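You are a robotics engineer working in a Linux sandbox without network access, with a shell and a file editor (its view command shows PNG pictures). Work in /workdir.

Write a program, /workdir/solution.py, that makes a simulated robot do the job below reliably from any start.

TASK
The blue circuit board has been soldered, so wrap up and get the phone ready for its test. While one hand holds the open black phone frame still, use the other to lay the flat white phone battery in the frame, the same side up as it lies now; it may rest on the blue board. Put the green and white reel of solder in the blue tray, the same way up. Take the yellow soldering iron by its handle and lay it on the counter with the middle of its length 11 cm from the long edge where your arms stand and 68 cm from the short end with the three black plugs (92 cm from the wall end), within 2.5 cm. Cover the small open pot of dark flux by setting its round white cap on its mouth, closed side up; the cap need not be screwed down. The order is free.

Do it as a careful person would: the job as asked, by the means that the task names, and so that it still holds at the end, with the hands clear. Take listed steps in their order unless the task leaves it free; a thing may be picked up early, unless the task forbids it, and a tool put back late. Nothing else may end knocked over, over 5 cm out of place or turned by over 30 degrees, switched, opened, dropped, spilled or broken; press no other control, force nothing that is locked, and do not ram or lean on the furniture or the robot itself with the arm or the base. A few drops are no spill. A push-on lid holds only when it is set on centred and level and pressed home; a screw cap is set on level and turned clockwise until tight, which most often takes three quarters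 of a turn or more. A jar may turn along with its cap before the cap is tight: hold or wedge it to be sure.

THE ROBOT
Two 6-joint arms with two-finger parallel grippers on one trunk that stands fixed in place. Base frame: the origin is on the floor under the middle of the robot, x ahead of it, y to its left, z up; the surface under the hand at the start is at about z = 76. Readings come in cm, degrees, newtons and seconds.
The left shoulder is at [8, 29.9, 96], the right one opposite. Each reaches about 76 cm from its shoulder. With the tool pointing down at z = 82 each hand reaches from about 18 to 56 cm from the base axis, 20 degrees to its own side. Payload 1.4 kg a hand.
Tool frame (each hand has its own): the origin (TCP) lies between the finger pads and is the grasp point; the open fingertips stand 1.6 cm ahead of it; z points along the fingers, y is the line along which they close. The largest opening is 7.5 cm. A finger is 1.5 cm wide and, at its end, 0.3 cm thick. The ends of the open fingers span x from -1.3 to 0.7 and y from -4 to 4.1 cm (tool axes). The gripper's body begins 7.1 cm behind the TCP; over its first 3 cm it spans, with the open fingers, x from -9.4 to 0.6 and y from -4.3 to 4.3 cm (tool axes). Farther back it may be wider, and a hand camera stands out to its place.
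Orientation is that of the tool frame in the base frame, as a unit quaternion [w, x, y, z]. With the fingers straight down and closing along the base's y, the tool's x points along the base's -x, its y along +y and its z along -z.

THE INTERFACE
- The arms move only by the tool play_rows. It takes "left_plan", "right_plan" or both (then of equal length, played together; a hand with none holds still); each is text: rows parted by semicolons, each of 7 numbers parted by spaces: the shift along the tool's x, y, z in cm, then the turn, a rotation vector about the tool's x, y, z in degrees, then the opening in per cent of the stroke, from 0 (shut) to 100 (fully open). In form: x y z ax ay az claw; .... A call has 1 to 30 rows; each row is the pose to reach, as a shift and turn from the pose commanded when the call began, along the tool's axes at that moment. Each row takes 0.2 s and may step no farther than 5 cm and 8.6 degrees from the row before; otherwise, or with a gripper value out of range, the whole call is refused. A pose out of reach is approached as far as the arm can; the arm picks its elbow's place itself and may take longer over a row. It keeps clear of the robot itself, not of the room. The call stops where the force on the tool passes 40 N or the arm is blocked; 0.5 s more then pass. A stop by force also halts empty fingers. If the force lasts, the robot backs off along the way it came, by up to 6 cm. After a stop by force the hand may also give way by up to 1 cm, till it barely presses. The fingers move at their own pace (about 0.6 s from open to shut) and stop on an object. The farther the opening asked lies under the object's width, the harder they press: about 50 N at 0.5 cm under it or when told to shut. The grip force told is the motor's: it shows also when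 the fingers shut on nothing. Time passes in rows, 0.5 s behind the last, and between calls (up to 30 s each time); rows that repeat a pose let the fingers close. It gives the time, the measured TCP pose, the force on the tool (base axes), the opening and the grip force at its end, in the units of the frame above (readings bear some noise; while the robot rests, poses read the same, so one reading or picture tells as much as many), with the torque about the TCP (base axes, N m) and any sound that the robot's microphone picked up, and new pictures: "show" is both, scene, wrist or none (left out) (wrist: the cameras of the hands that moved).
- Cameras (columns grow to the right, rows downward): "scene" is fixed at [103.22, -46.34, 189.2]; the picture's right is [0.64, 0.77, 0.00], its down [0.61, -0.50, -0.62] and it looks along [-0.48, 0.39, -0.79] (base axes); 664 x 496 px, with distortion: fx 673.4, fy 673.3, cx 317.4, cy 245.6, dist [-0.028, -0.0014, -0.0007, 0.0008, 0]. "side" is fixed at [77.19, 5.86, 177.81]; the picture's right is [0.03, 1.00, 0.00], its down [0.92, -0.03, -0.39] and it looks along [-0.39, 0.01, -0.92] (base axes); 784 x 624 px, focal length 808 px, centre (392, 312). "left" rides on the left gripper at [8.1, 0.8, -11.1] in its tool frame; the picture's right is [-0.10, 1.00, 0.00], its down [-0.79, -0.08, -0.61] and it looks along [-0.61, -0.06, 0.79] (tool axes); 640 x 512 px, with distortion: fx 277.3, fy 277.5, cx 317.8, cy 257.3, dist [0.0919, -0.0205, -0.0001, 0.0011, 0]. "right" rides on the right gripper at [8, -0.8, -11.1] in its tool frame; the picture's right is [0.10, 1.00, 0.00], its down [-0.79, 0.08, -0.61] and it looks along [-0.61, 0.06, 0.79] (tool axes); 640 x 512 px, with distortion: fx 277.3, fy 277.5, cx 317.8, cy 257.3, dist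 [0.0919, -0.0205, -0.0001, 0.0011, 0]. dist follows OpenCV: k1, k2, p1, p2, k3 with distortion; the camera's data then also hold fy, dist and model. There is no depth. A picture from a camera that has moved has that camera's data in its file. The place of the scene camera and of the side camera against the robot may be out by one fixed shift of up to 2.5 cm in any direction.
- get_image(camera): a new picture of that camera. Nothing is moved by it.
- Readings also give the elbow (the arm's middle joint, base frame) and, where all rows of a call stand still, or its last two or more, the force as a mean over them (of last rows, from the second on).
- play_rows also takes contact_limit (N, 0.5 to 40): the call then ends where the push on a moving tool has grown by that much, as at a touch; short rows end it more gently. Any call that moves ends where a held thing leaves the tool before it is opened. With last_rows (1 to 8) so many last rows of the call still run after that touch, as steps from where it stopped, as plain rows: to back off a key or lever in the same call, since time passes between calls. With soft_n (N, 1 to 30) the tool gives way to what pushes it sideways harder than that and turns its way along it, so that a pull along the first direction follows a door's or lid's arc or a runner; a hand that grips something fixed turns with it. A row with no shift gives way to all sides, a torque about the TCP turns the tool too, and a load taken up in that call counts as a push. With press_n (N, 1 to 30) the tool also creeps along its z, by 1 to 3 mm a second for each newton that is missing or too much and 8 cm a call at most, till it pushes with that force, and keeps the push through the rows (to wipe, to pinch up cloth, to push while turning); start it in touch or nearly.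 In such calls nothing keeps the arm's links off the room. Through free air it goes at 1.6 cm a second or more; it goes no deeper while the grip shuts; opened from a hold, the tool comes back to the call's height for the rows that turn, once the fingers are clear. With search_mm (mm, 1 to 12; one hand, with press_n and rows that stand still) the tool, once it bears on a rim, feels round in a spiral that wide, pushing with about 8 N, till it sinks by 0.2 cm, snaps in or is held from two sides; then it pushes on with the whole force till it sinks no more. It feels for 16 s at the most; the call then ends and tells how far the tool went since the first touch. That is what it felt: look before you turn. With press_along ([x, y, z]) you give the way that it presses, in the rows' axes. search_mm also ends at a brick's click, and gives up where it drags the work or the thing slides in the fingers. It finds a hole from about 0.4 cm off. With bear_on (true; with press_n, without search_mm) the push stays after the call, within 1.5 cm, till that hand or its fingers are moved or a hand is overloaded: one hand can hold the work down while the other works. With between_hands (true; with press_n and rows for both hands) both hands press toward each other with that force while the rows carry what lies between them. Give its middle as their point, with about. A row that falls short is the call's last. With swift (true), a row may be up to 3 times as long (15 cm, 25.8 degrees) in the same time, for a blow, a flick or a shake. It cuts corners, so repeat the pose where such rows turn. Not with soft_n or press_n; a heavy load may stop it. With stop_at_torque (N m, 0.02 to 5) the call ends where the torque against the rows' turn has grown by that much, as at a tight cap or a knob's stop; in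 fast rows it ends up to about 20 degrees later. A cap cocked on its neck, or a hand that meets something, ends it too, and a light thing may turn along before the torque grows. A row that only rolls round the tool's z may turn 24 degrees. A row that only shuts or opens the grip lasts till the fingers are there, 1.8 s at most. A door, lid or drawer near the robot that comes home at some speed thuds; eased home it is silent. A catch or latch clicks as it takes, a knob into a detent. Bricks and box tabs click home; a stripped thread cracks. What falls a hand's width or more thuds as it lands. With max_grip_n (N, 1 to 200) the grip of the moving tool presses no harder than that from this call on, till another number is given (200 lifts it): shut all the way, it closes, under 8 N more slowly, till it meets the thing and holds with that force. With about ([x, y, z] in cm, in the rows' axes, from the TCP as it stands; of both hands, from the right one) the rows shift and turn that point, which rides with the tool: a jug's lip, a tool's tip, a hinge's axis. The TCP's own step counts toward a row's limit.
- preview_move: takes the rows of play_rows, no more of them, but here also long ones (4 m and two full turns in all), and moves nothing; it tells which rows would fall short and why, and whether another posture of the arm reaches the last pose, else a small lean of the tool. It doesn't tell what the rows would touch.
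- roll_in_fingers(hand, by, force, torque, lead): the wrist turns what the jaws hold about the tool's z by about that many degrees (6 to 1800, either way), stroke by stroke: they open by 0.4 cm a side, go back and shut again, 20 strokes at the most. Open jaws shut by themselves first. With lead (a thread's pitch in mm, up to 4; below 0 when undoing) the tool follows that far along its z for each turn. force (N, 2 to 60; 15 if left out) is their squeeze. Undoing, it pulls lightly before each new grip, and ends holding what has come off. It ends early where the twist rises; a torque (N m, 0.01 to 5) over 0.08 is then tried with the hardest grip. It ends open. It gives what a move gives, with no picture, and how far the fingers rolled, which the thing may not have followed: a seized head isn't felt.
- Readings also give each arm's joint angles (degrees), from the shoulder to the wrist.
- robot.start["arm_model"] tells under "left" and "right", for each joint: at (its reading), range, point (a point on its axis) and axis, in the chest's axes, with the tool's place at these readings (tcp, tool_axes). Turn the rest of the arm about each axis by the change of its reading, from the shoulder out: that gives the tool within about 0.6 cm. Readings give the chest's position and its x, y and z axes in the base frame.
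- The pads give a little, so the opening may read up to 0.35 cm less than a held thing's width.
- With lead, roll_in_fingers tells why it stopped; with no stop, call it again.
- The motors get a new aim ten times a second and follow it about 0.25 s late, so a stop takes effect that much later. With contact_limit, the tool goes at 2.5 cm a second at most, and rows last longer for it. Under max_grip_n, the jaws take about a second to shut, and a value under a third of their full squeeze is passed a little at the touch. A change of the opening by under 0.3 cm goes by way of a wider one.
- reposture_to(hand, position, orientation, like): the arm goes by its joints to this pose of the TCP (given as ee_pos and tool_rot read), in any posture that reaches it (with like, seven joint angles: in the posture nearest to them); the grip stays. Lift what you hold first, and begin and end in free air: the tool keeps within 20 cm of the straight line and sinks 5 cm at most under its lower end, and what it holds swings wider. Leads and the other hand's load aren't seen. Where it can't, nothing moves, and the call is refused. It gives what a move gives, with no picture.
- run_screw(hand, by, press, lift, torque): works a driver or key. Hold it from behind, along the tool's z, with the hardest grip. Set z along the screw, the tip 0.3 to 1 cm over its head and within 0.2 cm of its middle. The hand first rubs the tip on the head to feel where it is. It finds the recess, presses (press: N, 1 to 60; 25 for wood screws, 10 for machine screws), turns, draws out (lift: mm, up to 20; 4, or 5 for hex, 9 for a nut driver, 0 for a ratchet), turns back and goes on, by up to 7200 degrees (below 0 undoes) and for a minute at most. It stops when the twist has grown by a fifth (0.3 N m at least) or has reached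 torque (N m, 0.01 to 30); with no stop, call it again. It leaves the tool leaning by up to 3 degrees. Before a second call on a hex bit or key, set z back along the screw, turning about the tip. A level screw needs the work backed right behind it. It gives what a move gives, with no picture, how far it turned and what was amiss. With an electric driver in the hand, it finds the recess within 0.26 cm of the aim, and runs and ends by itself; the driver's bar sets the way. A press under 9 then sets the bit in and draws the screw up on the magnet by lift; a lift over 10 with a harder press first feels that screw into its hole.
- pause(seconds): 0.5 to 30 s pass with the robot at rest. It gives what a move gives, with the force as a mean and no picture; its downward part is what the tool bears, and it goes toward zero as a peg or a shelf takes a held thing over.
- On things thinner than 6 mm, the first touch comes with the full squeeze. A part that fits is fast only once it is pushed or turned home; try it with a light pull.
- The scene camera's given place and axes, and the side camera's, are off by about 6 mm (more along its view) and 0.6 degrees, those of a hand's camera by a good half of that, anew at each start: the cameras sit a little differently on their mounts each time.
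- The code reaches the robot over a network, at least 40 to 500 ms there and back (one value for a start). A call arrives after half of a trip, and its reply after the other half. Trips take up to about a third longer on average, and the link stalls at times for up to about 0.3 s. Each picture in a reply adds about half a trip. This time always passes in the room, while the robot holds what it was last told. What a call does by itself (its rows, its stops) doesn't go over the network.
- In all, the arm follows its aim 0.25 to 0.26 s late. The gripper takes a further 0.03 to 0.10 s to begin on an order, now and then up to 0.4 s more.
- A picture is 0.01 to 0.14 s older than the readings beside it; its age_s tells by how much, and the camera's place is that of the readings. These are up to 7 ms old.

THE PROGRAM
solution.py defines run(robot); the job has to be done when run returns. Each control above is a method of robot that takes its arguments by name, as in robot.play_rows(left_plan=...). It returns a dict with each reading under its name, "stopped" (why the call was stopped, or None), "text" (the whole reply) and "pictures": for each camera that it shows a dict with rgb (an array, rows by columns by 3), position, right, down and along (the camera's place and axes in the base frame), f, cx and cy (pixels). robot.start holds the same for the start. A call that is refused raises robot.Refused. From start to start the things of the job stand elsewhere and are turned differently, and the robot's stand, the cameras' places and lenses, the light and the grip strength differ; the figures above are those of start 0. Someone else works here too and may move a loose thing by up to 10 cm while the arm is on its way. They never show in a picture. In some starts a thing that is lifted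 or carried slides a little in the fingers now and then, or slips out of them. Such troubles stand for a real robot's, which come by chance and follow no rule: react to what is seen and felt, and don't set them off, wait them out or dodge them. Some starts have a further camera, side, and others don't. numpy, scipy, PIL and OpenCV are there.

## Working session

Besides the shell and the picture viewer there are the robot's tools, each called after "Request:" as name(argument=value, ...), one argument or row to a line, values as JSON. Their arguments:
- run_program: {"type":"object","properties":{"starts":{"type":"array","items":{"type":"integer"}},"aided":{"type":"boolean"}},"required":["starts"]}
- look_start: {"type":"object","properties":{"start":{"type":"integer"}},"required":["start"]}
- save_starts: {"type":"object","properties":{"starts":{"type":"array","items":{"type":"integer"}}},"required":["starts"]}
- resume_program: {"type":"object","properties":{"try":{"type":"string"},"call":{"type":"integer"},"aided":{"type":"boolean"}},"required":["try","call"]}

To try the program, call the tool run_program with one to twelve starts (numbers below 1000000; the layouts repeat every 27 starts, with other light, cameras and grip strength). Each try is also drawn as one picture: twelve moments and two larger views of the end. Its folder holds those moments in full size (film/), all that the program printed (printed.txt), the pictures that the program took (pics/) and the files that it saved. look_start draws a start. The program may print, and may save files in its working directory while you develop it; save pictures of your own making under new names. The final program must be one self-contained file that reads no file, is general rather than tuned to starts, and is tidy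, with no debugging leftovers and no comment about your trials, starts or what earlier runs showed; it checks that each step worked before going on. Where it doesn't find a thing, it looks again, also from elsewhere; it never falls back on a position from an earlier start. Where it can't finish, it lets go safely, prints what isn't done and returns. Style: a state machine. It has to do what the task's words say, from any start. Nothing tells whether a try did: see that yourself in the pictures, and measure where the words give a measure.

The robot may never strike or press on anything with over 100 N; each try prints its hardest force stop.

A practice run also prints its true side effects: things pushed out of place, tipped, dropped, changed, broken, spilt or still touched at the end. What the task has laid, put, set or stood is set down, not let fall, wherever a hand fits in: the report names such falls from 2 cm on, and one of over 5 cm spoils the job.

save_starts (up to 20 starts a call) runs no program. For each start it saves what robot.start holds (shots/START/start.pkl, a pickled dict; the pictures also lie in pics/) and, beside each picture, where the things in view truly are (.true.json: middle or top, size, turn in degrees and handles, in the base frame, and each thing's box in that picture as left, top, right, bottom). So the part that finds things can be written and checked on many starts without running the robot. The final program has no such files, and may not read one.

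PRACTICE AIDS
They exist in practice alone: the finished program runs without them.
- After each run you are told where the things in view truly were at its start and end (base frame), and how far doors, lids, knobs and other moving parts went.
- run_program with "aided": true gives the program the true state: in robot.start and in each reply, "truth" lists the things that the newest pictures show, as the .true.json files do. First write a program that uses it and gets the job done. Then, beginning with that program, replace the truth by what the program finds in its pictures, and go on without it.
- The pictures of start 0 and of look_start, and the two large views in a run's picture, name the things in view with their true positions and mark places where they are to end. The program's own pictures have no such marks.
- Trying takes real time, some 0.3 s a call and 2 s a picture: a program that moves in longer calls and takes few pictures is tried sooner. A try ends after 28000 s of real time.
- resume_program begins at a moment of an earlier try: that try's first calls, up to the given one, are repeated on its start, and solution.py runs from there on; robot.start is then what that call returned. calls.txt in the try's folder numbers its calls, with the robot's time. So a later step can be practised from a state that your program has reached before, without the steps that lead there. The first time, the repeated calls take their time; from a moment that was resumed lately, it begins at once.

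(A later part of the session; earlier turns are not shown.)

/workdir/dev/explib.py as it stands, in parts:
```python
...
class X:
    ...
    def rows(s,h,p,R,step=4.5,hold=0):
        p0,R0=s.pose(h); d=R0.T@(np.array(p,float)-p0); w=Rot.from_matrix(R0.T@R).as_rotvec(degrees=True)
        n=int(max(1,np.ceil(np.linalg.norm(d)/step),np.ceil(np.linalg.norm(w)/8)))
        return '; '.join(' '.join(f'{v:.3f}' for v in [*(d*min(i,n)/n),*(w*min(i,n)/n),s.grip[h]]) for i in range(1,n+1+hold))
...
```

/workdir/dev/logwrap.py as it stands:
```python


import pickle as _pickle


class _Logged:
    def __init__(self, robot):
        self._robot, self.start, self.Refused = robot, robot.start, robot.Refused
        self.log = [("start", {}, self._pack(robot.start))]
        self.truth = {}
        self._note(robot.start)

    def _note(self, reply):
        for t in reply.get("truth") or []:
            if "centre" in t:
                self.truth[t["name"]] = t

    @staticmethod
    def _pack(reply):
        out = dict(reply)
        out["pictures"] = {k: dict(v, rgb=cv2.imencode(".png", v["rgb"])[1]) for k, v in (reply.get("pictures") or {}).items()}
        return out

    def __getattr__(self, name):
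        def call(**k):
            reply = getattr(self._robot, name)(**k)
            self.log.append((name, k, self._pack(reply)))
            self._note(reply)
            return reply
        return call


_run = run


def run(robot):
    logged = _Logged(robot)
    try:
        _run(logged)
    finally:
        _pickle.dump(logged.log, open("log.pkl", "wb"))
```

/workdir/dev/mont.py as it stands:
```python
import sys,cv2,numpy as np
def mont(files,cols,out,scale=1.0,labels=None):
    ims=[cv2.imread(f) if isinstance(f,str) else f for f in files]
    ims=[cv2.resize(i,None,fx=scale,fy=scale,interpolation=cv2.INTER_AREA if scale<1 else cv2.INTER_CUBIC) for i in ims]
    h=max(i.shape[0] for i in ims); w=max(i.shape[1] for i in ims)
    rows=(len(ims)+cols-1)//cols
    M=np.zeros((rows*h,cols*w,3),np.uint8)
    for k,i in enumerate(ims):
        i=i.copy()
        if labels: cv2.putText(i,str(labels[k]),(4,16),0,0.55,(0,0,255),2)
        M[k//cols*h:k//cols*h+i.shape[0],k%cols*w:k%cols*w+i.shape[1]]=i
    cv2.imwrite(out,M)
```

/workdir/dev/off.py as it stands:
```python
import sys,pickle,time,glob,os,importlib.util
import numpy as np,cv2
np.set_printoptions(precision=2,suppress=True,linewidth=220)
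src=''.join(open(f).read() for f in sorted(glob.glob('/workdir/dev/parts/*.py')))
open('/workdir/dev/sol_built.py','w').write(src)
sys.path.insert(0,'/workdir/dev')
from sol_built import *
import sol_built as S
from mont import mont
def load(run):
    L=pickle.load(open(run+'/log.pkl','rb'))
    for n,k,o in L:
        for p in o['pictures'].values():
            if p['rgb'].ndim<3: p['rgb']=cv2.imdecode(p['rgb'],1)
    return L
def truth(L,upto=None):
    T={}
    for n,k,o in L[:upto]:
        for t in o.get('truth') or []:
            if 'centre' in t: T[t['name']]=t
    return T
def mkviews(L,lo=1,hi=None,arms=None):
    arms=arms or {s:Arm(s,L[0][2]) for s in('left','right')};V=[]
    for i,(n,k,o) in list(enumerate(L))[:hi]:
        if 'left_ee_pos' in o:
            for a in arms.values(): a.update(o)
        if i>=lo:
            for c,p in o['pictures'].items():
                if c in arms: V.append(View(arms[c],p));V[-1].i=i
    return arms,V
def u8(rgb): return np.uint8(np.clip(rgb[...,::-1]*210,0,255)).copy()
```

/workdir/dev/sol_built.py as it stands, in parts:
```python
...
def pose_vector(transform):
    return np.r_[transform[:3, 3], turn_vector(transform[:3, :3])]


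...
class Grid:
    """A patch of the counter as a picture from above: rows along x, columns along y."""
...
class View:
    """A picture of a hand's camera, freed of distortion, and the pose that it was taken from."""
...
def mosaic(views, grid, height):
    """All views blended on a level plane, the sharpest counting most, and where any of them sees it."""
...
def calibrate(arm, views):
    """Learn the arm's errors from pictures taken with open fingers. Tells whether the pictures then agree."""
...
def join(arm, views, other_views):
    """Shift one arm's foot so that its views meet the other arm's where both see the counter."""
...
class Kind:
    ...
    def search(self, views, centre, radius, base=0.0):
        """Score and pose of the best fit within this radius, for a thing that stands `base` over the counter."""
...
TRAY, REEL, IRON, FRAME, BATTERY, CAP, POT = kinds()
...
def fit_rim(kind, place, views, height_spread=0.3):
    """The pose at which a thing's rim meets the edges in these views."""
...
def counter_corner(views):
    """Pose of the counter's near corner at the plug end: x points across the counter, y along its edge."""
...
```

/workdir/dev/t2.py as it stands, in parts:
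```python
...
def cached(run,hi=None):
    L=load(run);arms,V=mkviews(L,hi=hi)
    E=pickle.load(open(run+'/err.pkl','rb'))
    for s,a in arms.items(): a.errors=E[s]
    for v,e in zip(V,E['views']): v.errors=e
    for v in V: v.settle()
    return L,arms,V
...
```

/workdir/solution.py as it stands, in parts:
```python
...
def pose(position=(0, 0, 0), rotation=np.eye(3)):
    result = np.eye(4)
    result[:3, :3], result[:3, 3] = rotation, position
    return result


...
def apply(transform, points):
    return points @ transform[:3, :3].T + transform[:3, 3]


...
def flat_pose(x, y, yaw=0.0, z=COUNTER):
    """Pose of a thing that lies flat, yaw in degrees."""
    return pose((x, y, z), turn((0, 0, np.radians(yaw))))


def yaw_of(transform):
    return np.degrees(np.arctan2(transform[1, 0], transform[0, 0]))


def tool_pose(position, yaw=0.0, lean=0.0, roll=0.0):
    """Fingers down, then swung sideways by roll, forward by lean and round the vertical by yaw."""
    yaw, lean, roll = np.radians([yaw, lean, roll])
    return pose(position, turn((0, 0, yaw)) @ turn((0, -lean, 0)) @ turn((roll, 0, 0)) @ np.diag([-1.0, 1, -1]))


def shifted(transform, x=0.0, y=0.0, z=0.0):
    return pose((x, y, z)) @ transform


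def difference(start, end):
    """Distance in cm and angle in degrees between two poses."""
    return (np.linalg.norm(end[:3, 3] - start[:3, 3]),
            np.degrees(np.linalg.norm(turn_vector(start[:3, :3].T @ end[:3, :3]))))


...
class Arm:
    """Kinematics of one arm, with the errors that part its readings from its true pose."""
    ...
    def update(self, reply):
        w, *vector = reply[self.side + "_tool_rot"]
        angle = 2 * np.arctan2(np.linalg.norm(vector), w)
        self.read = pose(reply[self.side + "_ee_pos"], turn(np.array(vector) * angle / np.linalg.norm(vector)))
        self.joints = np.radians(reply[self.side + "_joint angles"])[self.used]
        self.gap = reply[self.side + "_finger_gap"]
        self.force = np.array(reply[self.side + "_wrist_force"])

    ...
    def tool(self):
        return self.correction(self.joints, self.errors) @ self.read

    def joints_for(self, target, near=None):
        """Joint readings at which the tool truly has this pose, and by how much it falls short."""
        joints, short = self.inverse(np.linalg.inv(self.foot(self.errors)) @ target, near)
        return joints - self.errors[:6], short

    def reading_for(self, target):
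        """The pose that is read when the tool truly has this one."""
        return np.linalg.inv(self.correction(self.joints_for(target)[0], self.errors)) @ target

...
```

View /workdir/start0/pics/000_side.png

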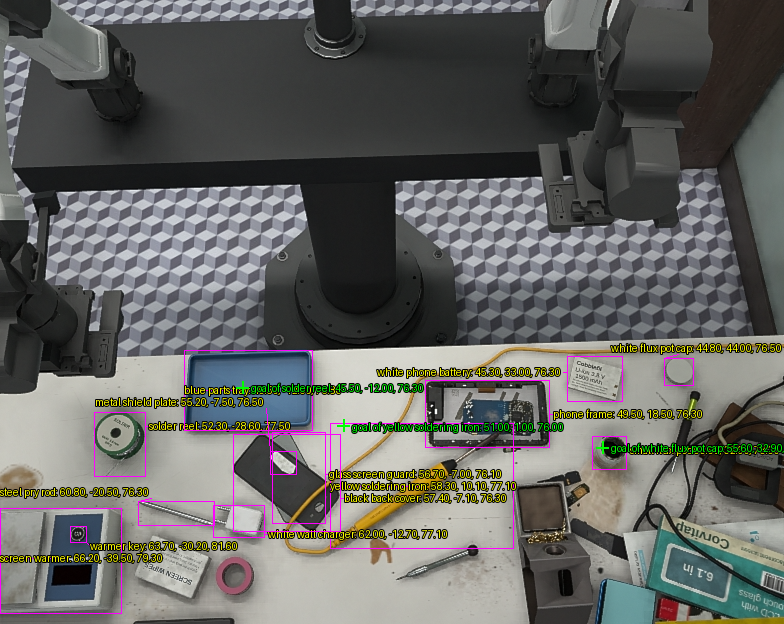

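```bash
cd /workdir && cat dev/t2.py dev/t6.py; ls runs; python3 -c "
import json
for t in json.load(open('shots/0/pics/000_side.true.json')) if False else []: print(t)
"; ls shots/0 shots/0/pics; python3 - <<'E'
import json,glob
f=sorted(glob.glob('/workdir/shots/0/pics/*side*.true.json'))[0]
d=json.load(open(f))
for t in (d if isinstance(d,list) else d.get('things',d)): print({k:v for k,v in t.items() if k!='box'})
E
```

```text
from off import *
def calib(arms,V,verbose=False):
    G={s:[v for v in V if v.arm is a] for s,a in arms.items()}
    for s,a in arms.items():
        t=time.time();ok=calibrate(a,G[s]);E=np.array([v.errors for v in G[s]])
        if verbose: print('  ',s[0],ok,'%.1fs n %d med %.2fmm in %d'%(time.time()-t,a.dbg[0],a.dbg[1]*10,a.dbg[2]),np.degrees(a.errors[:6]),a.errors[6:9],np.degrees(a.errors[9:12]),a.errors[12:15],np.degrees(a.errors[15:]),a.dbg[3])
    e=arms['right'].errors[6:8].copy();join(arms['right'],G['right'],G['left'])
    if verbose: print('   join',arms['right'].errors[6:8]-e)
def cached(run,hi=None):
    L=load(run);arms,V=mkviews(L,hi=hi)
    E=pickle.load(open(run+'/err.pkl','rb'))
    for s,a in arms.items(): a.errors=E[s]
    for v,e in zip(V,E['views']): v.errors=e
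    for v in V: v.settle()
    return L,arms,V
if __name__=='__main__':
  for run in sys.argv[1:]:
    L=load(run);arms,V=mkviews(L);print(run);calib(arms,V,True)
    pickle.dump({'views':[v.errors for v in V],**{s:a.errors for s,a in arms.items()}},open(run+'/err.pkl','wb'))
from t2 import *
NAMES={TRAY:'blue parts tray',REEL:'solder reel',IRON:'yellow soldering iron',FRAME:'phone frame',BATTERY:'white phone battery',CAP:'white flux pot cap',POT:'small flux pot'}
def rigid(A,B):
    a,b=A-A.mean(0),B-B.mean(0);th=np.arctan2((a[:,0]*b[:,1]-a[:,1]*b[:,0]).sum(),(a*b).sum());R=turn((0,0,th))[:2,:2]
    return (lambda P:(P-A.mean(0))@R.T+B.mean(0)),np.degrees(th)
if __name__=='__main__':
  for run in sys.argv[1:]:
    L,arms,VV=cached(run);T=truth(L);out={};t=time.time()
    for k,n in NAMES.items():
        a=arms['right' if k in(TRAY,REEL) else 'left'];V=[v for v in VV if v.arm is a]
        c=(52,-28) if k in (TRAY,REEL) else (52,25)
        s,p=k.search(V,c,28)
        g=Grid.around(c,28+k.reach,k.step)
        s2,p2=k.best(V,g,np.arange(0,k.period,np.degrees(2*k.step/(k.reach-1.5))) if k.period else [0],0,(np.hypot(g.x-p[0,3],g.y-p[1,3])>k.reach*0.8)&(np.hypot(g.x-c[0],g.y-c[1])<28))
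        q=fit_rim(k,p,V) if k.rim else p
        out[k]=(s,s2,p2,p,q)
    K=[FRAME,BATTERY,CAP,POT];f,th=rigid(np.array([out[k][4][:2,3] for k in K]),np.array([T[NAMES[k]]['centre'][:2] for k in K]))
    print(run,'rot %.2f t %.1f'%(th,time.time()-t))
    for k,(s,s2,p2,p,q) in out.items():
        t=T[NAMES[k]];per=k.period or 1e-9
        print('   %-8s %.2f next %.2f at %s coarse %s fine %s z %.2f yaw %.1f'%(k.name,s,s2,p2[:2,3].round(),f(p[:2,3])-t['centre'][:2],f(q[:2,3])-t['centre'][:2],q[2,3]-76,(yaw_of(q)+th-t['yaw']+per/2)%per-per/2))
003_start0
004_start0
005_start0
005_start22
005_start3
006_start0
006_start1
006_start10
006_start5
006_start7
006_start8
shots/0:
pics
start.pkl

shots/0/pics:
000_left.json
000_left.png
000_left.true.json
000_right.json
000_right.png
000_right.true.json
000_scene.json
000_scene.png
000_scene.true.json
000_side.json
000_side.png
000_side.true.json
{'name': 'phone frame', 'centre': [49.5, 18.5, 76.3], 'size': [15.6, 8.6, 0.7], 'yaw': -92.0, 'tilt': 0, 'foot_top_z': [76.0, 76.7]}
{'name': 'white phone battery', 'centre': [45.3, 33.0, 76.3], 'size': [6.3, 4.5, 0.6], 'yaw': 71.0, 'tilt': 0, 'foot_top_z': [76.0, 76.5]}
{'name': 'solder reel', 'centre': [52.3, -28.6, 77.5], 'size': [5.4, 7.7, 3.0], 'yaw': 61.0, 'tilt': 0, 'foot_top_z': [76.0, 79.0]}
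{'name': 'blue parts tray', 'top': [45.5, -12.0, 76.3], 'size': [15.0, 9.0], 'yaw': -90.0}
{'name': 'yellow soldering iron', 'centre': [58.3, 10.1, 77.1], 'size': [26.9, 2.2, 2.2], 'yaw': 121.0, 'tilt': 2, 'foot_top_z': [75.6, 78.6]}
{'name': 'repair counter', 'top': [54.0, 23.0, 76.0], 'size': [54.0, 24.0], 'yaw': -90.0}
{'name': 'white flux pot cap', 'centre': [44.8, 44.0, 76.5], 'size': [3.5, 3.4, 1.0], 'yaw': -90.0, 'tilt': 0, 'foot_top_z': [76.0, 76.9]}
{'name': 'small flux pot', 'centre': [55.6, 32.9, 78.3], 'size': [3.1, 3.1, 4.7], 'yaw': -78.0, 'tilt': 0, 'foot_top_z': [76.0, 80.7]}
{'name': 'blue parts tray', 'centre': [45.5, -12.0, 76.8], 'size': [16.0, 10.0, 1.6], 'yaw': -90.0, 'tilt': 0, 'foot_top_z': [76.0, 77.6]}
{'name': 'warmer key', 'centre': [63.7, -30.2, 81.6], 'handles': [[63.7, -30.2, 81.8]], 'moves': 'slides', 'axis': [0.0, 0.0, -1.0], 'now': -0.0, 'shut_open': [0.0, 0.2]}
{'name': 'steel pry rod', 'centre': [60.8, -20.5, 76.3], 'size': [10.0, 0.7, 0.6], 'yaw': -108.0, 'tilt': 0, 'foot_top_z': [76.0, 76.6]}
{'name': 'metal shield plate', 'centre': [55.2, -7.5, 76.5], 'size': [3.7, 1.5, 0.2], 'yaw': -128.0, 'tilt': 0, 'foot_top_z': [76.4, 76.6]}
{'name': 'screen warmer', 'centre': [66.2, -39.5, 79.3], 'size': [25.0, 11.0, 6.6], 'yaw': -90.0, 'tilt': 0, 'foot_top_z': [76.0, 82.6]}
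{'name': 'white wall charger', 'centre': [62.0, -12.7, 77.1], 'size': [5.7, 3.0, 2.2], 'yaw': -105.0, 'tilt': 0, 'foot_top_z': [76.0, 78.2]}
{'name': 'glass screen guard', 'centre': [56.7, -7.0, 76.1], 'size': [10.4, 5.8, 0.2], 'yaw': -151.0, 'tilt': 0, 'foot_top_z': [76.0, 76.2]}
{'name': 'black back cover', 'centre': [57.4, -7.1, 76.3], 'size': [13.0, 5.8, 0.2], 'yaw': -128.0, 'tilt': 0, 'foot_top_z': [76.2, 76.4]}
```

```bash
cd /workdir && cat > dev/m1.py <<'E'
import sys; sys.path.insert(0,'/workdir/dev')
from off import *
from t2 import cached
L,arms,V=cached(sys.argv[1])
g=Grid(32,78,-35,52,0.06)
rgb,seen=mosaic(V,g,0.5)
im=u8(rgb)
for x in range(35,78,5):
    r=int((x-32)/.06); cv2.line(im,(0,r),(12,r),(0,0,255),1); cv2.putText(im,str(x),(14,r+4),0,.4,(0,0,255),1)
for y in range(-30,52,5):
    c=int((y+35)/.06); cv2.line(im,(c,0),(c,12),(0,0,255),1); cv2.putText(im,str(y),(c-8,24),0,.4,(0,0,255),1)
cv2.imwrite('/workdir/dev/m1.png',im)
E
python3 dev/m1.py runs/006_start0 2>&1 | tail -5
```

```text
(no output)
```

View /workdir/dev/m1.png

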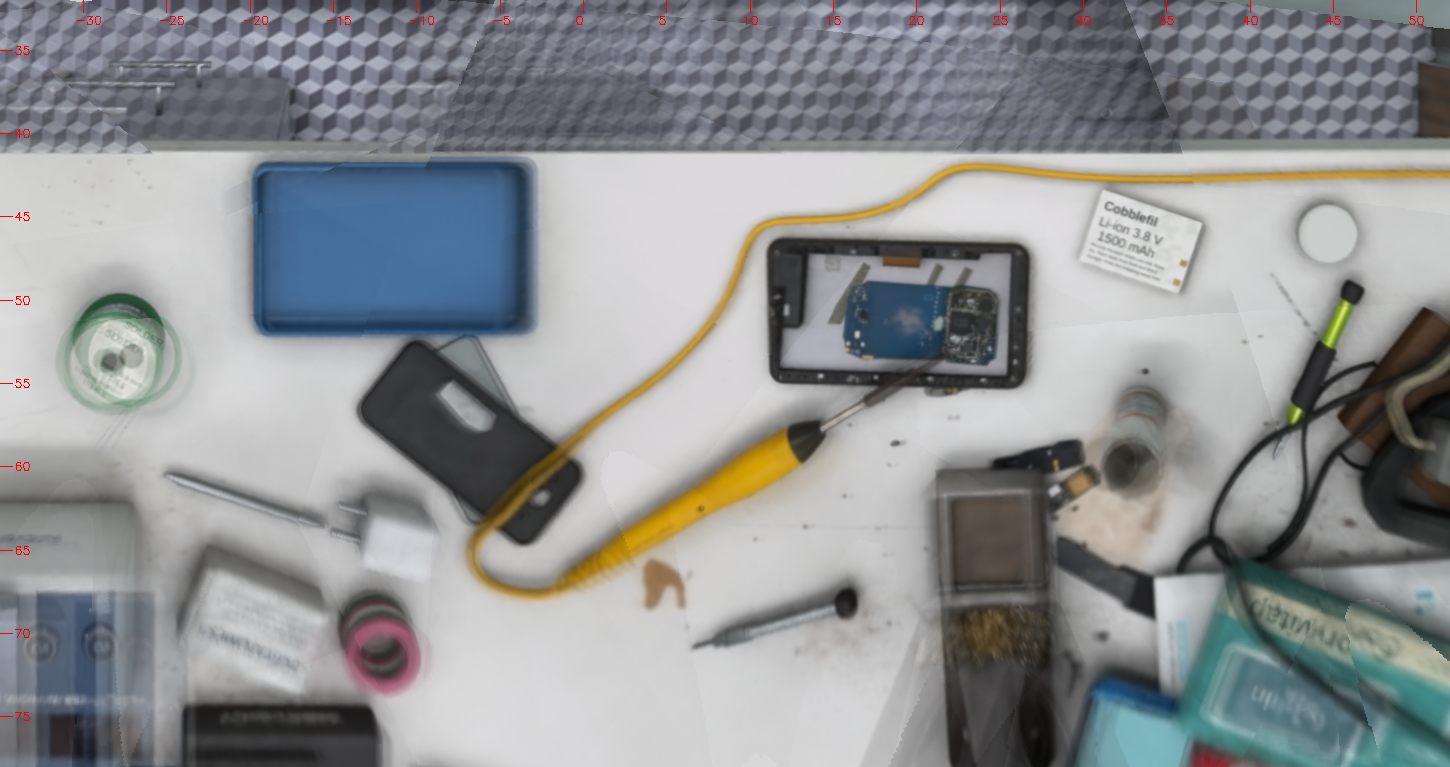

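```bash
cd /workdir && cat dev/lay.py | head -30; python3 dev/lay.py | head -60
```

```text
import json,glob,pickle,os
names=['phone frame','white phone battery','solder reel','blue parts tray','yellow soldering iron','white flux pot cap','small flux pot']
for s in range(40):
    T={}
    extra={}
    for f in sorted(glob.glob(f'shots/{s}/pics/*.true.json')):
        for t in json.load(open(f))['things']:
            if 'centre' in t: T[t['name']]=t
            else: extra.setdefault(t['name'],set()).add((tuple(t['top']),tuple(t['size']),t['yaw']))
    d=pickle.load(open(f'shots/{s}/start.pkl','rb'))
    print(s,'side' if 'side' in d['pictures'] else '----',d['left_ee_pos'],d['right_ee_pos'],d['pictures']['scene']['position'],d['pictures']['scene']['rgb'].shape,d['pictures']['scene']['f'], extra.get('repair counter'))
    print('    ',' | '.join(f"{n.split()[-1]} {T[n]['centre'][0]:.1f},{T[n]['centre'][1]:.1f},{T[n]['centre'][2]:.1f} y{T[n]['yaw']:.0f}" if n in T else n+' NONE' for n in names))
0 side [31.28, 28.4, 101.71] [39.7, -29.77, 88.46] [103.22 -46.34 189.2 ] (496, 664, 3) 673.4 {((54.0, 23.0, 76.0), (54.0, 24.0), -90.0)}
     frame 49.5,18.5,76.3 y-92 | battery 45.3,33.0,76.3 y71 | reel 52.3,-28.6,77.5 y61 | tray 45.5,-12.0,76.8 y-90 | iron 58.3,10.1,77.1 y121 | cap 44.8,44.0,76.5 y-90 | pot 55.6,32.9,78.3 y-78
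1 side [31.25, 23.93, 101.76] [26.84, -5.47, 101.82] [111.72 -20.34 138.16] (496, 664, 3) 625.2 {((49.0, 18.0, 76.0), (54.0, 24.0), -90.0)}
     frame 44.5,13.5,76.3 y-92 | battery 41.9,27.9,76.3 y-134 | reel 44.5,-34.3,77.5 y-101 | tray 40.5,-17.0,76.8 y-90 | iron 53.3,5.1,77.1 y121 | cap 39.8,39.0,76.5 y-90 | pot 53.7,31.0,78.3 y-82
2 side [31.78, 23.52, 101.75] [26.26, -7.08, 101.75] [ 99.13  -4.87 168.78] (496, 664, 3) 618.0 {((54.0, 18.0, 76.0), (54.0, 24.0), -90.0)}
     frame 49.5,13.5,76.3 y-92 | battery 47.5,26.1,76.3 y16 | reel 46.7,-42.7,77.5 y-72 | tray 45.5,-17.0,76.8 y-90 | iron 58.3,5.1,77.1 y121 | cap 44.8,39.0,76.5 y-90 | pot 57.2,28.1,78.3 y16
3 side [28.43, 17.66, 101.68] [26.78, -6.02, 101.72] [ 98.24  54.36 147.01] (496, 664, 3) 648.5 {((59.0, 18.0, 76.0), (54.0, 24.0), -90.0)}
     frame 54.5,13.5,76.3 y-92 | battery 52.2,26.9,76.3 y-153 | reel 50.0,-31.0,77.5 y-39 | tray 50.5,-17.0,76.8 y-90 | iron 63.3,5.1,77.1 y121 | cap 49.8,39.0,76.5 y-90 | pot 61.3,30.6,78.3 y-13
4 side [31.9, 23.33, 101.77] [39.91, -30.18, 88.46] [ 96.79 -43.97 153.74] (496, 664, 3) 519.0 {((59.0, 23.0, 76.0), (54.0, 24.0), -90.0)}
     frame 54.5,18.5,76.3 y-92 | battery 50.1,31.8,76.3 y-9 | reel 52.3,-34.1,77.5 y-119 | tray 50.5,-12.0,76.8 y-90 | iron 63.3,10.1,77.1 y121 | cap 49.8,44.0,76.5 y-90 | pot 60.5,33.5,78.3 y-1
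5 side [30.51, 28.62, 101.76] [26.7, -5.34, 101.76] [112.83  -2.08 145.83] (496, 664, 3) 617.5 {((54.0, 23.0, 76.0), (54.0, 24.0), -90.0)}
     frame 49.5,18.5,76.3 y-92 | battery 45.3,33.1,76.3 y168 | reel 51.7,-26.3,77.5 y-91 | tray 45.5,-12.0,76.8 y-90 | iron 58.3,10.1,77.1 y121 | cap 44.8,44.0,76.5 y-90 | pot 50.6,35.4,78.3 y-8
6 side [28.82, 16.53, 101.76] [25.78, -9.19, 101.78] [ 90.41 -32.35 165.31] (496, 664, 3) 533.5 {((49.0, 18.0, 76.0), (54.0, 24.0), -90.0)}
     frame 44.5,13.5,76.3 y-92 | battery 43.4,27.0,76.3 y-10 | reel 46.2,-42.9,77.5 y107 | tray 40.5,-17.0,76.8 y-90 | iron 53.3,5.1,77.1 y121 | cap 39.8,39.0,76.5 y-90 | pot 54.3,30.8,78.3 y-11
7 side [30.84, 24.46, 101.71] [26.68, -5.38, 101.81] [ 79.51 -36.97 156.91] (496, 664, 3) 501.8 {((54.0, 23.0, 76.0), (54.0, 24.0), -90.0)}
     frame 49.5,18.4,76.3 y-92 | battery 47.4,27.9,76.6 y169 | reel 49.1,-25.1,77.5 y83 | tray 45.5,-12.0,76.8 y-90 | iron 58.3,10.1,77.1 y121 | cap 44.8,44.0,76.5 y-90 | pot 55.1,37.0,78.3 y73
8 side [30.22, 25.48, 101.73] [26.82, -5.23, 101.75] [118.37  33.45 148.75] (496, 664, 3) 588.8 {((59.0, 23.0, 76.0), (54.0, 24.0), -90.0)}
     frame 54.5,18.5,76.3 y-92 | battery 49.9,31.1,76.5 y7 | reel 56.8,-39.0,77.5 y167 | tray 50.5,-12.0,76.8 y-90 | iron 63.3,10.1,77.1 y121 | cap 49.8,44.0,76.5 y-90 | pot 61.0,35.2,78.3 y84
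9 side [28.49, 17.25, 101.78] [25.74, -9.25, 101.81] [114.9   -5.5  145.65] (496, 664, 3) 614.5 {((54.0, 18.0, 76.0), (54.0, 24.0), -90.0)}
     frame 49.5,13.5,76.3 y-92 | battery 44.6,26.5,76.5 y61 | reel 50.4,-34.0,77.5 y7 | tray 45.5,-17.0,76.8 y-90 | iron 58.3,5.1,77.1 y121 | cap 44.8,39.0,76.5 y-90 | pot 58.4,31.6,78.3 y-102
10 side [27.9, 18.03, 101.75] [25.42, -9.75, 101.75] [123.67 -23.65 145.83] (496, 664, 3) 592.1 {((59.0, 18.0, 76.0), (54.0, 24.0), -90.0)}
     frame 54.5,13.5,76.3 y-92 | battery 50.2,27.2,76.5 y53 | reel 58.3,-43.2,77.5 y-157 | tray 50.5,-17.0,76.8 y-90 | iron 63.3,5.1,77.1 y121 | cap 49.8,39.0,76.5 y-90 | pot 63.6,28.8,78.3 y115
11 side [31.58, 23.24, 101.9] [26.84, -5.15, 101.82] [117.71 -36.98 146.93] (496, 664, 3) 641.0 {((59.0, 18.0, 76.0), (54.0, 24.0), -90.0)}
     frame 54.5,13.5,76.3 y-92 | battery 52.1,28.0,76.3 y-166 | reel 59.9,-42.1,77.5 y33 | tray 50.5,-17.0,76.8 y-90 | iron 63.3,5.1,77.1 y121 | cap 49.8,39.0,76.5 y-90 | pot 61.6,28.2,78.3 y33
12 side [27.98, 18.0, 101.77] [26.15, -8.05, 101.73] [ 81.4  -63.97 143.16] (496, 664, 3) 487.7 {((59.0, 18.0, 76.0), (54.0, 24.0), -90.0)}
     frame 54.5,13.5,76.3 y-92 | battery 51.2,28.0,76.3 y29 | reel 51.1,-34.5,77.5 y-146 | tray 50.5,-17.0,76.8 y-90 | iron 63.3,5.1,77.1 y121 | cap 49.8,39.0,76.5 y-90 | pot 62.2,29.6,78.3 y43
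13 side [28.44, 17.5, 101.73] [26.75, -5.01, 101.74] [114.1    9.42 146.14] (496, 664, 3) 626.1 {((54.0, 18.0, 76.0), (54.0, 24.0), -90.0)}
     frame 49.5,13.5,76.3 y-92 | battery 45.6,29.7,76.3 y-26 | reel 54.0,-30.6,77.5 y-179 | tray 45.5,-17.0,76.8 y-90 | iron 58.3,5.1,77.1 y121 | cap 44.8,39.0,76.5 y-90 | pot 58.7,30.4,78.3 y-83
14 side [29.98, 14.49, 101.81] [26.04, -8.5, 101.7] [ 70.52  51.04 169.9 ] (496, 664, 3) 518.1 {((59.0, 18.0, 76.0), (54.0, 24.0), -90.0)}
     frame 54.5,13.5,76.3 y-92 | battery 51.5,27.8,76.3 y100 | reel 60.0,-42.7,77.5 y-84 | tray 53.2,-24.7,76.8 y-175 | iron 63.3,5.1,77.1 y121 | cap 49.8,39.0,76.5 y-90 | pot 62.2,31.5,78.3 y-24
15 side [32.02, 23.3, 101.71] [25.87, -8.89, 101.74] [110.46 -25.69 145.21] (496, 664, 3) 608.3 {((54.0, 18.0, 76.0), (54.0, 24.0), -90.0)}
     frame 49.5,13.5,76.3 y-92 | battery 44.6,26.9,76.5 y-73 | reel 45.8,-34.9,77.5 y5 | tray 45.5,-17.0,76.8 y-90 | iron 58.3,5.1,77.1 y121 | cap 44.8,39.0,76.5 y-90 | pot 59.6,30.6,78.3 y148
16 side [29.11, 15.99, 101.78] [25.73, -9.12, 101.78] [ 81.38 -47.91 167.97] (496, 664, 3) 487.8 {((54.0, 18.0, 76.0), (54.0, 24.0), -90.0)}
     frame 49.5,13.5,76.3 y-92 | battery 47.4,26.7,76.3 y175 | reel 43.9,-45.0,77.5 y-34 | tray 45.5,-17.0,76.8 y-90 | iron 58.3,5.1,77.1 y121 | cap 44.8,39.0,76.5 y-90 | pot 57.5,30.7,78.3 y46
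17 side [28.67, 27.32, 101.69] [26.75, -4.95, 101.8] [ 93.41 -24.75 161.35] (496, 664, 3) 541.9 {((54.0, 23.0, 76.0), (54.0, 24.0), -90.0)}
     frame 49.5,18.5,76.3 y-92 | battery 45.2,32.6,76.3 y-149 | reel 49.2,-29.8,77.5 y-54 | tray 45.5,-12.0,76.8 y-90 | iron 58.3,10.1,77.1 y121 | cap 44.8,44.0,76.5 y-90 | pot 59.7,36.4,78.3 y-64
18 side [29.81, 15.12, 101.74] [26.59, -5.79, 101.77] [108.27  -1.66 165.53] (496, 664, 3) 605.6 {((59.0, 18.0, 76.0), (54.0, 24.0), -90.0)}
     frame 54.5,13.5,76.3 y-92 | battery 49.1,26.6,76.3 y85 | reel 51.2,-43.0,77.5 y-22 | tray 50.5,-17.0,76.8 y-90 | iron 63.3,5.1,77.1 y121 | cap 49.8,39.0,76.5 y-90 | pot 60.4,27.6,78.3 y177
19 side [31.76, 23.05, 101.72] [39.69, -29.74, 88.48] [ 89.12 -39.37 152.25] (496, 664, 3) 541.5 {((49.0, 23.0, 76.0), (54.0, 24.0), -90.0)}
     frame 44.5,18.5,76.3 y-92 | battery 41.5,32.2,76.3 y-17 | reel 42.6,-30.7,77.5 y58 | tray 40.5,-12.0,76.8 y-90 | iron 53.3,10.1,77.1 y121 | cap 39.8,44.0,76.5 y-90 | pot 53.5,35.2,78.3 y86
20 side [27.94, 18.33, 101.71] [25.62, -9.6, 101.77] [121.9  -12.7  146.13] (496, 664, 3) 611.0 {((59.0, 18.0, 76.0), (54.0, 24.0), -90.0)}
     frame 54.5,13.5,76.3 y-92 | battery 51.5,25.2,76.3 y-43 | reel 49.0,-40.0,77.5 y-6 | tray 49.5,-19.7,76.8 y-91 | iron 63.3,5.1,77.1 y121 | cap 49.8,39.0,76.5 y-90 | pot 61.1,30.3,78.3 y139
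21 side [29.61, 15.57, 101.78] [26.6, -5.65, 101.7] [121.91  -6.06 140.03] (496, 664, 3) 596.5 {((54.0, 18.0, 76.0), (54.0, 24.0), -90.0)}
     frame 49.5,13.5,76.3 y-92 | battery 45.5,25.9,76.3 y-91 | reel 51.5,-37.8,77.5 y-120 | tray 45.5,-17.0,76.8 y-90 | iron 58.3,5.1,77.1 y121 | cap 44.8,39.0,76.5 y-90 | pot 58.6,30.6,78.3 y111
22 side [27.56, 18.73, 101.73] [26.2, -7.97, 101.7] [117.05 -36.06 179.96] (496, 664, 3) 673.4 {((49.0, 18.0, 76.0), (54.0, 24.0), -90.0)}
     frame 44.5,13.5,76.3 y-92 | battery 44.0,28.0,76.3 y-90 | reel 40.6,-31.4,77.5 y165 | tray 40.5,-17.0,76.8 y-90 | iron 53.3,5.1,77.1 y121 | cap 39.8,39.0,76.5 y-90 | pot 54.0,30.6,78.3 y89
23 side [27.52, 18.76, 101.76] [26.12, -8.17, 101.76] [ 49.11  71.23 154.29] (496, 664, 3) 494.9 {((54.0, 18.0, 76.0), (54.0, 24.0), -90.0)}
     frame 49.5,13.5,76.3 y-92 | battery 44.3,27.5,76.5 y129 | reel 54.3,-38.3,77.5 y82 | tray 48.6,-27.4,76.8 y-172 | iron 58.3,5.1,77.1 y121 | cap 44.8,39.0,76.5 y-90 | pot 59.4,27.9,78.3 y107
24 side [28.05, 18.28, 101.68] [26.52, -5.79, 101.7] [ 31.6  -78.68 141.18] (496, 664, 3) 469.2 {((54.0, 18.0, 76.0), (54.0, 24.0), -90.0)}
     frame 49.5,13.5,76.3 y-92 | battery 45.6,28.1,76.3 y31 | reel 44.0,-41.3,77.5 y-62 | tray 45.5,-17.0,76.8 y-90 | iron 58.3,5.1,77.1 y121 | cap 44.8,39.0,76.5 y-90 | pot 57.7,31.5,78.3 y-90
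25 side [27.53, 18.57, 101.72] [26.76, -5.85, 101.8] [ 96.06  31.76 159.39] (496, 664, 3) 639.4 {((49.0, 18.0, 76.0), (54.0, 24.0), -90.0)}
     frame 44.5,13.5,76.3 y-92 | battery 42.8,28.0,76.3 y-117 | reel 50.4,-38.0,77.5 y-177 | tray 40.5,-17.0,76.8 y-90 | iron 53.3,5.1,77.1 y121 | cap 39.8,39.0,76.5 y-90 | pot 54.7,30.0,78.3 y-4
26 side [28.1, 18.12, 101.72] [26.83, -4.98, 101.73] [145.98  -2.47 165.83] (496, 664, 3) 673.4 {((54.0, 18.0, 76.0), (54.0, 24.0), -90.0)}
     frame 49.5,13.5,76.3 y-92 | battery 45.4,26.3,76.3 y36 | reel 44.5,-36.0,77.5 y-35 | tray 45.5,-17.0,76.8 y-90 | iron 58.3,5.1,77.1 y121 | cap 44.8,39.0,76.5 y-90 | pot 58.2,30.9,78.3 y129
27 side [29.11, 26.7, 101.72] [39.74, -30.25, 88.45] [110.61   9.55 153.91] (496, 664, 3) 626.2 {((54.0, 23.0, 76.0), (54.0, 24.0), -90.0)}
     frame 49.5,18.5,76.3 y-92 | battery 45.3,33.0,76.3 y71 | reel 52.3,-28.6,77.5 y61 | tray 45.5,-12.0,76.8 y-90 | iron 58.3,10.1,77.1 y121 | cap 44.8,44.0,76.5 y-90 | pot 55.6,32.9,78.3 y-78
28 side [29.44, 15.92, 101.75] [27.09, -4.79, 101.78] [107.15  29.66 144.22] (496, 664, 3) 630.3 {((49.0, 18.0, 76.0), (54.0, 24.0), -90.0)}
     frame 44.5,13.5,76.3 y-92 | battery 41.9,27.9,76.3 y-134 | reel 44.5,-34.3,77.5 y-101 | tray 40.5,-17.0,76.8 y-90 | iron 53.3,5.1,77.1 y121 | cap 39.8,39.0,76.5 y-90 | pot 53.7,31.0,78.3 y-82
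29 side [28.52, 17.57, 101.69] [26.71, -4.96, 101.77] [ 42.39 -78.72 144.29] (496, 664, 3) 454.4 {((54.0, 18.0, 76.0), (54.0, 24.0), -90.0)}
     frame 49.5,13.5,76.3 y-92 | battery 47.5,26.1,76.3 y16 | reel 46.7,-42.7,77.5 y-72 | tray 45.5,-17.0,76.8 y-90 | iron 58.3,5.1,77.1 y121 | cap 44.8,39.0,76.5 y-90 | pot 57.2,28.1,78.3 y16
```

```bash
cd /workdir && python3 - <<'E'
import pickle
d=pickle.load(open('shots/0/start.pkl','rb'))
print(d['arm_model']['left'])
print([k for k in d])
E
cat dev/explib.py | head -60; cat runs/006_start0/calls.txt | cut -c1-200 | head -12; cat dev/mont.py
```

```text
{'at': [2.84, 6.36, 0.0, 89.53, 84.54, 89.6, 2.89], 'range': [[-148.0, 173.0], [-88.0, 118.0], [0.0, 0.0], [2.0, 175.0], [-88.0, 88.0], [2.0, 178.0], [-118.0, 118.0]], 'point': [[6.0, 30.0, -4.09], [8.0, 29.9, 0.0], [8.0, 29.9, 0.0], [10.92, 29.75, 26.24], [35.88, 28.51, 29.69], [39.76, 28.32, 22.26], [35.79, 28.5, 18.76]], 'axis': [[0.0, 0.0, -1.0], [0.0496, 0.9988, 0.0], [0.0, 0.0, 0.0], [0.0496, 0.9988, 0.0], [0.0496, 0.9988, 0.0], [0.9987, -0.0496, -0.0076], [0.0079, 0.0066, 0.9999]], 'slides': [False, False, False, False, False, False, False], 'tcp': [31.29, 28.41, 5.7], 'tool_axes': [[-1.0, -0.0007, 0.0079], [-0.0008, 1.0, -0.0066], [-0.0079, -0.0066, -0.9999]]}
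['stopped', 'text', 'time', 'left_ee_pos', 'left_tool_rot', 'left_wrist_force', 'left_wrist_torque', 'left_finger_gap', 'left_grasp_force', 'left_joint angles', 'left_elbow', 'right_ee_pos', 'right_tool_rot', 'right_wrist_force', 'right_wrist_torque', 'right_finger_gap', 'right_grasp_force', 'right_joint angles', 'right_elbow', 'chest position', 'chest axes', 'pictures', 'arm_model']
import pickle, numpy as np
from scipy.spatial.transform import Rotation as Rot
np.set_printoptions(precision=2,suppress=True,linewidth=200)
def quat(q): return Rot.from_quat([q[1],q[2],q[3],q[0]]).as_matrix()
def toolR(yaw=0,lean=0,roll=0):
    return Rot.from_euler('ZYX',[yaw,-lean,roll],degrees=True).as_matrix()@np.diag([-1.,1,-1])
class X:
    def __init__(s,robot):
        s.r=robot; s.last=robot.start; s.log=[('start',{},robot.start)]; s.grip={'left':100,'right':100}
        s.truth={}
        s.upd(robot.start)
    def upd(s,o):
        for t in o.get('truth') or []:
            if 'centre' in t: s.truth[t['name']]=t
    def call(s,name,**k):
        o=getattr(s.r,name)(**k); s.log.append((name,k,o))
        if 'left_ee_pos' in o: s.last=o
        s.upd(o)
        return o
    def pose(s,h): return np.array(s.last[h+'_ee_pos'],float),quat(s.last[h+'_tool_rot'])
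    def rows(s,h,p,R,step=4.5,hold=0):
        p0,R0=s.pose(h); d=R0.T@(np.array(p,float)-p0); w=Rot.from_matrix(R0.T@R).as_rotvec(degrees=True)
        n=int(max(1,np.ceil(np.linalg.norm(d)/step),np.ceil(np.linalg.norm(w)/8)))
        return '; '.join(' '.join(f'{v:.3f}' for v in [*(d*min(i,n)/n),*(w*min(i,n)/n),s.grip[h]]) for i in range(1,n+1+hold))
    def go(s,h,p,R=None,step=4.5,hold=0,grip=None,**k):
        if R is None: R=s.pose(h)[1]
        if grip is not None: s.grip[h]=grip
        o=s.call('play_rows',**{h+'_plan':s.rows(h,p,R,step,hold)},**k)
        p1,R1=s.pose(h)
        print(h,'t',o['time'],'want',np.array(p,float),'err',p1-p,'rot',Rot.from_matrix(R1@R.T).as_rotvec(degrees=True),'F',o[h+'_wrist_force'],'gap',o[h+'_finger_gap'],o[h+'_grasp_force'],'stop',o['stopped'])
        return o
    def save(s): pickle.dump(s.log,open('log.pkl','wb'))
1 1.7 s play_rows
2 3.4 s play_rows
3 5.7 s play_rows
4 8.6 s play_rows
5 12.9 s play_rows
6 15.2 s play_rows
7 17.2 s play_rows
8 19.3 s play_rows
import sys,cv2,numpy as np
def mont(files,cols,out,scale=1.0,labels=None):
    ims=[cv2.imread(f) if isinstance(f,str) else f for f in files]
    ims=[cv2.resize(i,None,fx=scale,fy=scale,interpolation=cv2.INTER_AREA if scale<1 else cv2.INTER_CUBIC) for i in ims]
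    h=max(i.shape[0] for i in ims); w=max(i.shape[1] for i in ims)
    rows=(len(ims)+cols-1)//cols
    M=np.zeros((rows*h,cols*w,3),np.uint8)
    for k,i in enumerate(ims):
        i=i.copy()
        if labels: cv2.putText(i,str(labels[k]),(4,16),0,0.55,(0,0,255),2)
        M[k//cols*h:k//cols*h+i.shape[0],k%cols*w:k%cols*w+i.shape[1]]=i
    cv2.imwrite(out,M)
```

```bash
cd /workdir && cat > dev/parts/60_rig.py <<'E'


# ---------------------------------------------------------------- motion

STROKE = 7.5
GRIP_POINT = np.array([0.05, 0, 1.2])  # between the ends of the pads, in the tool frame


class Trouble(Exception):
    """A step went wrong; the message says how."""


def hand_pose(point, yaw, lean, roll=0.0):
    return tool_pose(point, yaw, lean, roll) @ pose(-GRIP_POINT)


def heading(tool):
    return np.degrees(np.arctan2(-tool[0, 1], tool[1, 1]))


def fingertips(tool, gap):
    return apply(tool, np.array([(x, side * gap / 2, 1.6) for x in (-0.5, 0.6) for side in (-1, 1)]))


def at_height(transform, z):
    return shifted(transform, z=z - transform[2, 3])


class Rig:
    """Moves the arms to true poses, feels for contact and takes pictures."""

    def __init__(self, robot):
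        self.robot = robot
        self.arms = self.left, self.right = [Arm(side, robot.start) for side in ("left", "right")]

    def play(self, rows, look=False, **options):
        plans = {arm.side + "_plan": "; ".join(" ".join(f"{value:.3f}" for value in (*row, arm.opening)) for row in rows[arm])
                 for arm in rows}
        reply = self.robot.play_rows(**plans, **options, **({"show": "wrist"} if look else {}))
        for arm in self.arms:
            arm.update(reply)
        if reply["stopped"]:
            raise Trouble(f"a move was stopped: {reply['stopped']}")
        return [View(arm, reply["pictures"][arm.side]) for arm in rows] if look else []

    def move(self, targets, pace=1.0, look=False):
        """Take each arm straight to its target. Gives the views from there, if asked to look."""
        ways = {arm: pose_vector(np.linalg.inv(arm.read) @ arm.reading_for(target)) * np.repeat([1, 180 / np.pi], 3)
                for arm, target in targets.items()}
        length = max(max(np.linalg.norm(way[:3]) / 4.5, np.linalg.norm(way[3:]) / 8) for way in ways.values())
        count = min(int(length / pace) + 1, 29)
        shares = np.minimum(np.arange(1, count + 1 + look) / count, 1)
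        return self.play({arm: np.outer(shares, way) for arm, way in ways.items()}, look)

    def look(self, arm, target, pace=1.0):
        return self.move({arm: target}, pace, look=True)[0]

    def grip(self, arm, gap, force=None, look=False):
        arm.opening = 100 * min(gap / STROKE, 1)
        return self.play({arm: np.zeros((3, 6))}, look, **({"max_grip_n": force} if force else {}))

    def lower(self, arm, target, depth, step=0.3):
        """Go down through the target until something bears the hand. Tells whether that came within this depth."""
        lag = 0.0
        while arm.tool[2, 3] > target[2, 3] - depth:
            before = arm.tool[2, 3]
            stride = max(step, min(1.2, before - target[2, 3] - 1))
            self.move({arm: at_height(target, before - stride)})
            lag = max(0.0, lag + 0.8 * stride - (before - arm.tool[2, 3]))
            print("      lower", (arm.tool[:3, 3] - target[:3, 3]).round(2), "lag %.2f ang %.2f" % (lag, difference(arm.tool, target)[1]), arm.force)  # DBG
            if lag > 0.45 and stride == step:
                return True
        return False
E
cat > dev/s2.py <<'E'

np.set_printoptions(precision=2,suppress=True,linewidth=200)
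SURVEY = [
    (((40, 32, 98), 0, 0), ((40, -16, 98), 0, 0)),
    (((49, 36, 95), 0, 6), ((49, -16, 94), 20, 10)),
    (((54, 36, 91), 10, 20), ((47, -6, 91), 65, 20)),
    (((49, 22, 92), 55, 10), ((50, -24, 91), 0, 15)),
    (((47, 32, 91), -65, 15), ((55, -34, 93), 0, 20)),
    (((48, 14, 94), -20, 9), ((47, -30, 94), -45, 5)),
    (((55, 10, 91), -25, 25), ((46, -56, 94), -25, 8)),
    (((41, 13, 96), 0, 1), ((38, -48, 98), -15, 0)),
]
def strain(arm, hand):
    joints, short = arm.joints_for(hand)
    if short > 0.05: return np.inf
    room = np.degrees(np.minimum(joints - arm.limits[:,0], arm.limits[:,1] - joints))
    room[2] -= 12
    return np.inf if room.min() < 4 else np.sum((8 / room) ** 2)
def wrap(a): return (a+180)%360-180
def plan(arm, place, grips, goals, lean0):
    best=(np.inf,)
    for point,yaw,c in grips:
        if abs(wrap(yaw))>115: continue
        for lean in (20,25,30,35,39):
            for roll in (0,):
                hand=hand_pose(point,yaw,lean,roll); c1=c+((lean-lean0)/10)**2+strain(arm,hand)
                if c1>=best[0]: continue
                for goal,c2 in goals:
                    put=goal@np.linalg.inv(place)@hand
                    if abs(heading(put))>115 or c1+c2>=best[0]: continue
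                    cost=c1+c2+strain(arm,put)+(wrap(heading(put)-yaw)/120)**2
                    if cost<best[0]: best=(cost,hand,goal,(wrap(yaw),lean,roll,heading(put)))
    print('   plan',best[0],best[3:])
    return best[1:3]
def run(robot):
    rig=Rig(robot);L,R=rig.arms;V={L:[],R:[]}
    for st in SURVEY:
        for v in rig.move({a:tool_pose(*s) for a,s in zip(rig.arms,st)},look=True): V[v.arm].append(v)
    print([calibrate(a,V[a]) for a in V]);join(R,V[R],V[L])
    corner=counter_corner(V[R]);P={}
    for k in (TRAY,REEL,IRON,FRAME,BATTERY,CAP,POT):
        a=R if k in (TRAY,REEL) else L
        s,P[k]=k.search(V[a],(52,-28) if a is R else (52,25),28)
        if k.rim: P[k]=fit_rim(k,P[k],V[a])
        print(k.name,'%.2f'%s,P[k][:3,3],'%.1f'%yaw_of(P[k]))
    def relook(k,a,v):
        s,p=k.search([v],P[k][:2,3],2)
        if k.rim: p=fit_rim(k,p,[v])
        print('   look',k.name,'%.2f'%s,p[:3,3]-P[k][:3,3],'%.1f'%(yaw_of(p)-yaw_of(P[k])))
    def pick(k,a,hand,gap,force,touch=False):
        a.opening=100
        rig.move({a:at_height(a.tool,max(a.tool[2,3],88))})
        relook(k,a,rig.look(a,shifted(hand,z=9)))
        a.opening=min(100,gap/STROKE*100)
        relook(k,a,rig.look(a,shifted(hand,z=4)))
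        print('   touch',rig.lower(a,hand,0.8 if touch else -0.15))
        held=np.linalg.inv(a.tool)@P[k]
        rig.grip(a,0,force,look=True)
        print('   gap',a.gap,'in hand',pose_vector(np.linalg.inv(a.tool)@P[k])[:3],held[:3,3])
        return np.linalg.inv(a.tool)@P[k]
    def put(k,a,held,goal,lift,before=None):
        rig.look(a,shifted(a.tool,z=lift),0.4)
        print('   gap',a.gap)
        hand=goal@np.linalg.inv(held)
        if before: 
            rig.move({a:pose(a.tool[:3,3],hand[:3,:3])},0.6)
            before()
        rig.look(a,at_height(hand,max(a.tool[2,3],hand[2,3]+3)),0.5)
        print('   gap',a.gap)
        print('   touch',rig.lower(a,hand,1.2))
        rig.grip(a,a.gap+1.4,look=True)
        rig.look(a,shifted(a.tool,z=5),0.4)
        a.opening=100
        rig.look(a,shifted(a.tool,z=6))
    print('iron')
    p=P[IRON];g=apply(corner,np.array([11,68,0.]))
    hand,goal=plan(L,p,[(apply(p,np.array([-0.8,0,1.0])),yaw_of(p)+180,0)],[(flat_pose(g[0],g[1],yaw_of(corner)+190),0)],30)
    put(IRON,L,pick(IRON,L,hand,5.5,35),goal,3)
    rig.move({L:tool_pose((40,30,95),0,5)})
    print('reel')
    p=P[REEL];t=P[TRAY]
    hand,goal=plan(R,p,[(apply(p,np.array([0,0,1.3])),y,(y/60)**2) for y in (-20,0,20)],[(flat_pose(t[0,3],t[1,3],yaw_of(p)+y,76.3),0) for y in (-20,0,20,40)],28)
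    put(REEL,R,pick(REEL,R,hand,7.5,20),goal,3.5)
    print('battery')
    p=P[BATTERY];f=P[FRAME]
    if f[1,0]<0: f=f@flat_pose(0,0,180,0)
    hand,goal=plan(L,p,[(apply(p,np.array([0,0,0.65])),yaw_of(p)+y,0) for y in (0,180)],[(f@flat_pose(2.5,0,y,0.5),0) for y in (0,180)],28)
    def hold():
        spot=apply(f,np.array([-6.9,2.6,0.7+0.6]))
        best=min((strain(R,hand_pose(spot,y,l))+((y-75)/30)**2+((l-36)/10)**2,y,l) for y in (45,55,65,75) for l in (30,35,40))
        print('   hold',best)
        h=hand_pose(spot,*best[1:])
        R.opening=100
        relook(FRAME,R,rig.look(R,shifted(h,z=9)))
        R.opening=0
        relook(FRAME,R,rig.look(R,shifted(h,z=4)))
        print('   touch',rig.lower(R,h,1.0))
        rig.look(R,shifted(R.tool,z=-1))
        print('   ',R.tool[:3,3]-h[:3,3],R.force)
    put(BATTERY,L,pick(BATTERY,L,hand,6.3,15,True),goal,3,hold)
    rig.move({R:shifted(R.tool,z=8)},0.5)
    R.opening=100
    rig.move({R:tool_pose((40,-25,95),0,5)})
    print('cap')
    p=P[CAP];t=P[POT]
    hand,goal=plan(L,p,[(apply(p,np.array([0,0,0.8])),y,(y/60)**2) for y in (-20,0,20)],[(flat_pose(t[0,3],t[1,3],yaw_of(p)+y,80.7),0) for y in (-20,0,20)],28)
    put(CAP,L,pick(CAP,L,hand,5.5,15),goal,7.5)
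    rig.move({L:tool_pose((40,30,95),0,5)},look=True)
E
cat > dev/build.sh <<'E'
#!/bin/bash
# usage: build.sh [extra files]  -> solution.py with the logging wrapper
cd /workdir && cat dev/parts/*.py "$@" dev/logwrap.py > solution.py && python3 -c "import solution"
E
chmod +x dev/build.sh; dev/build.sh dev/s2.py
```

```text
(no output)
```

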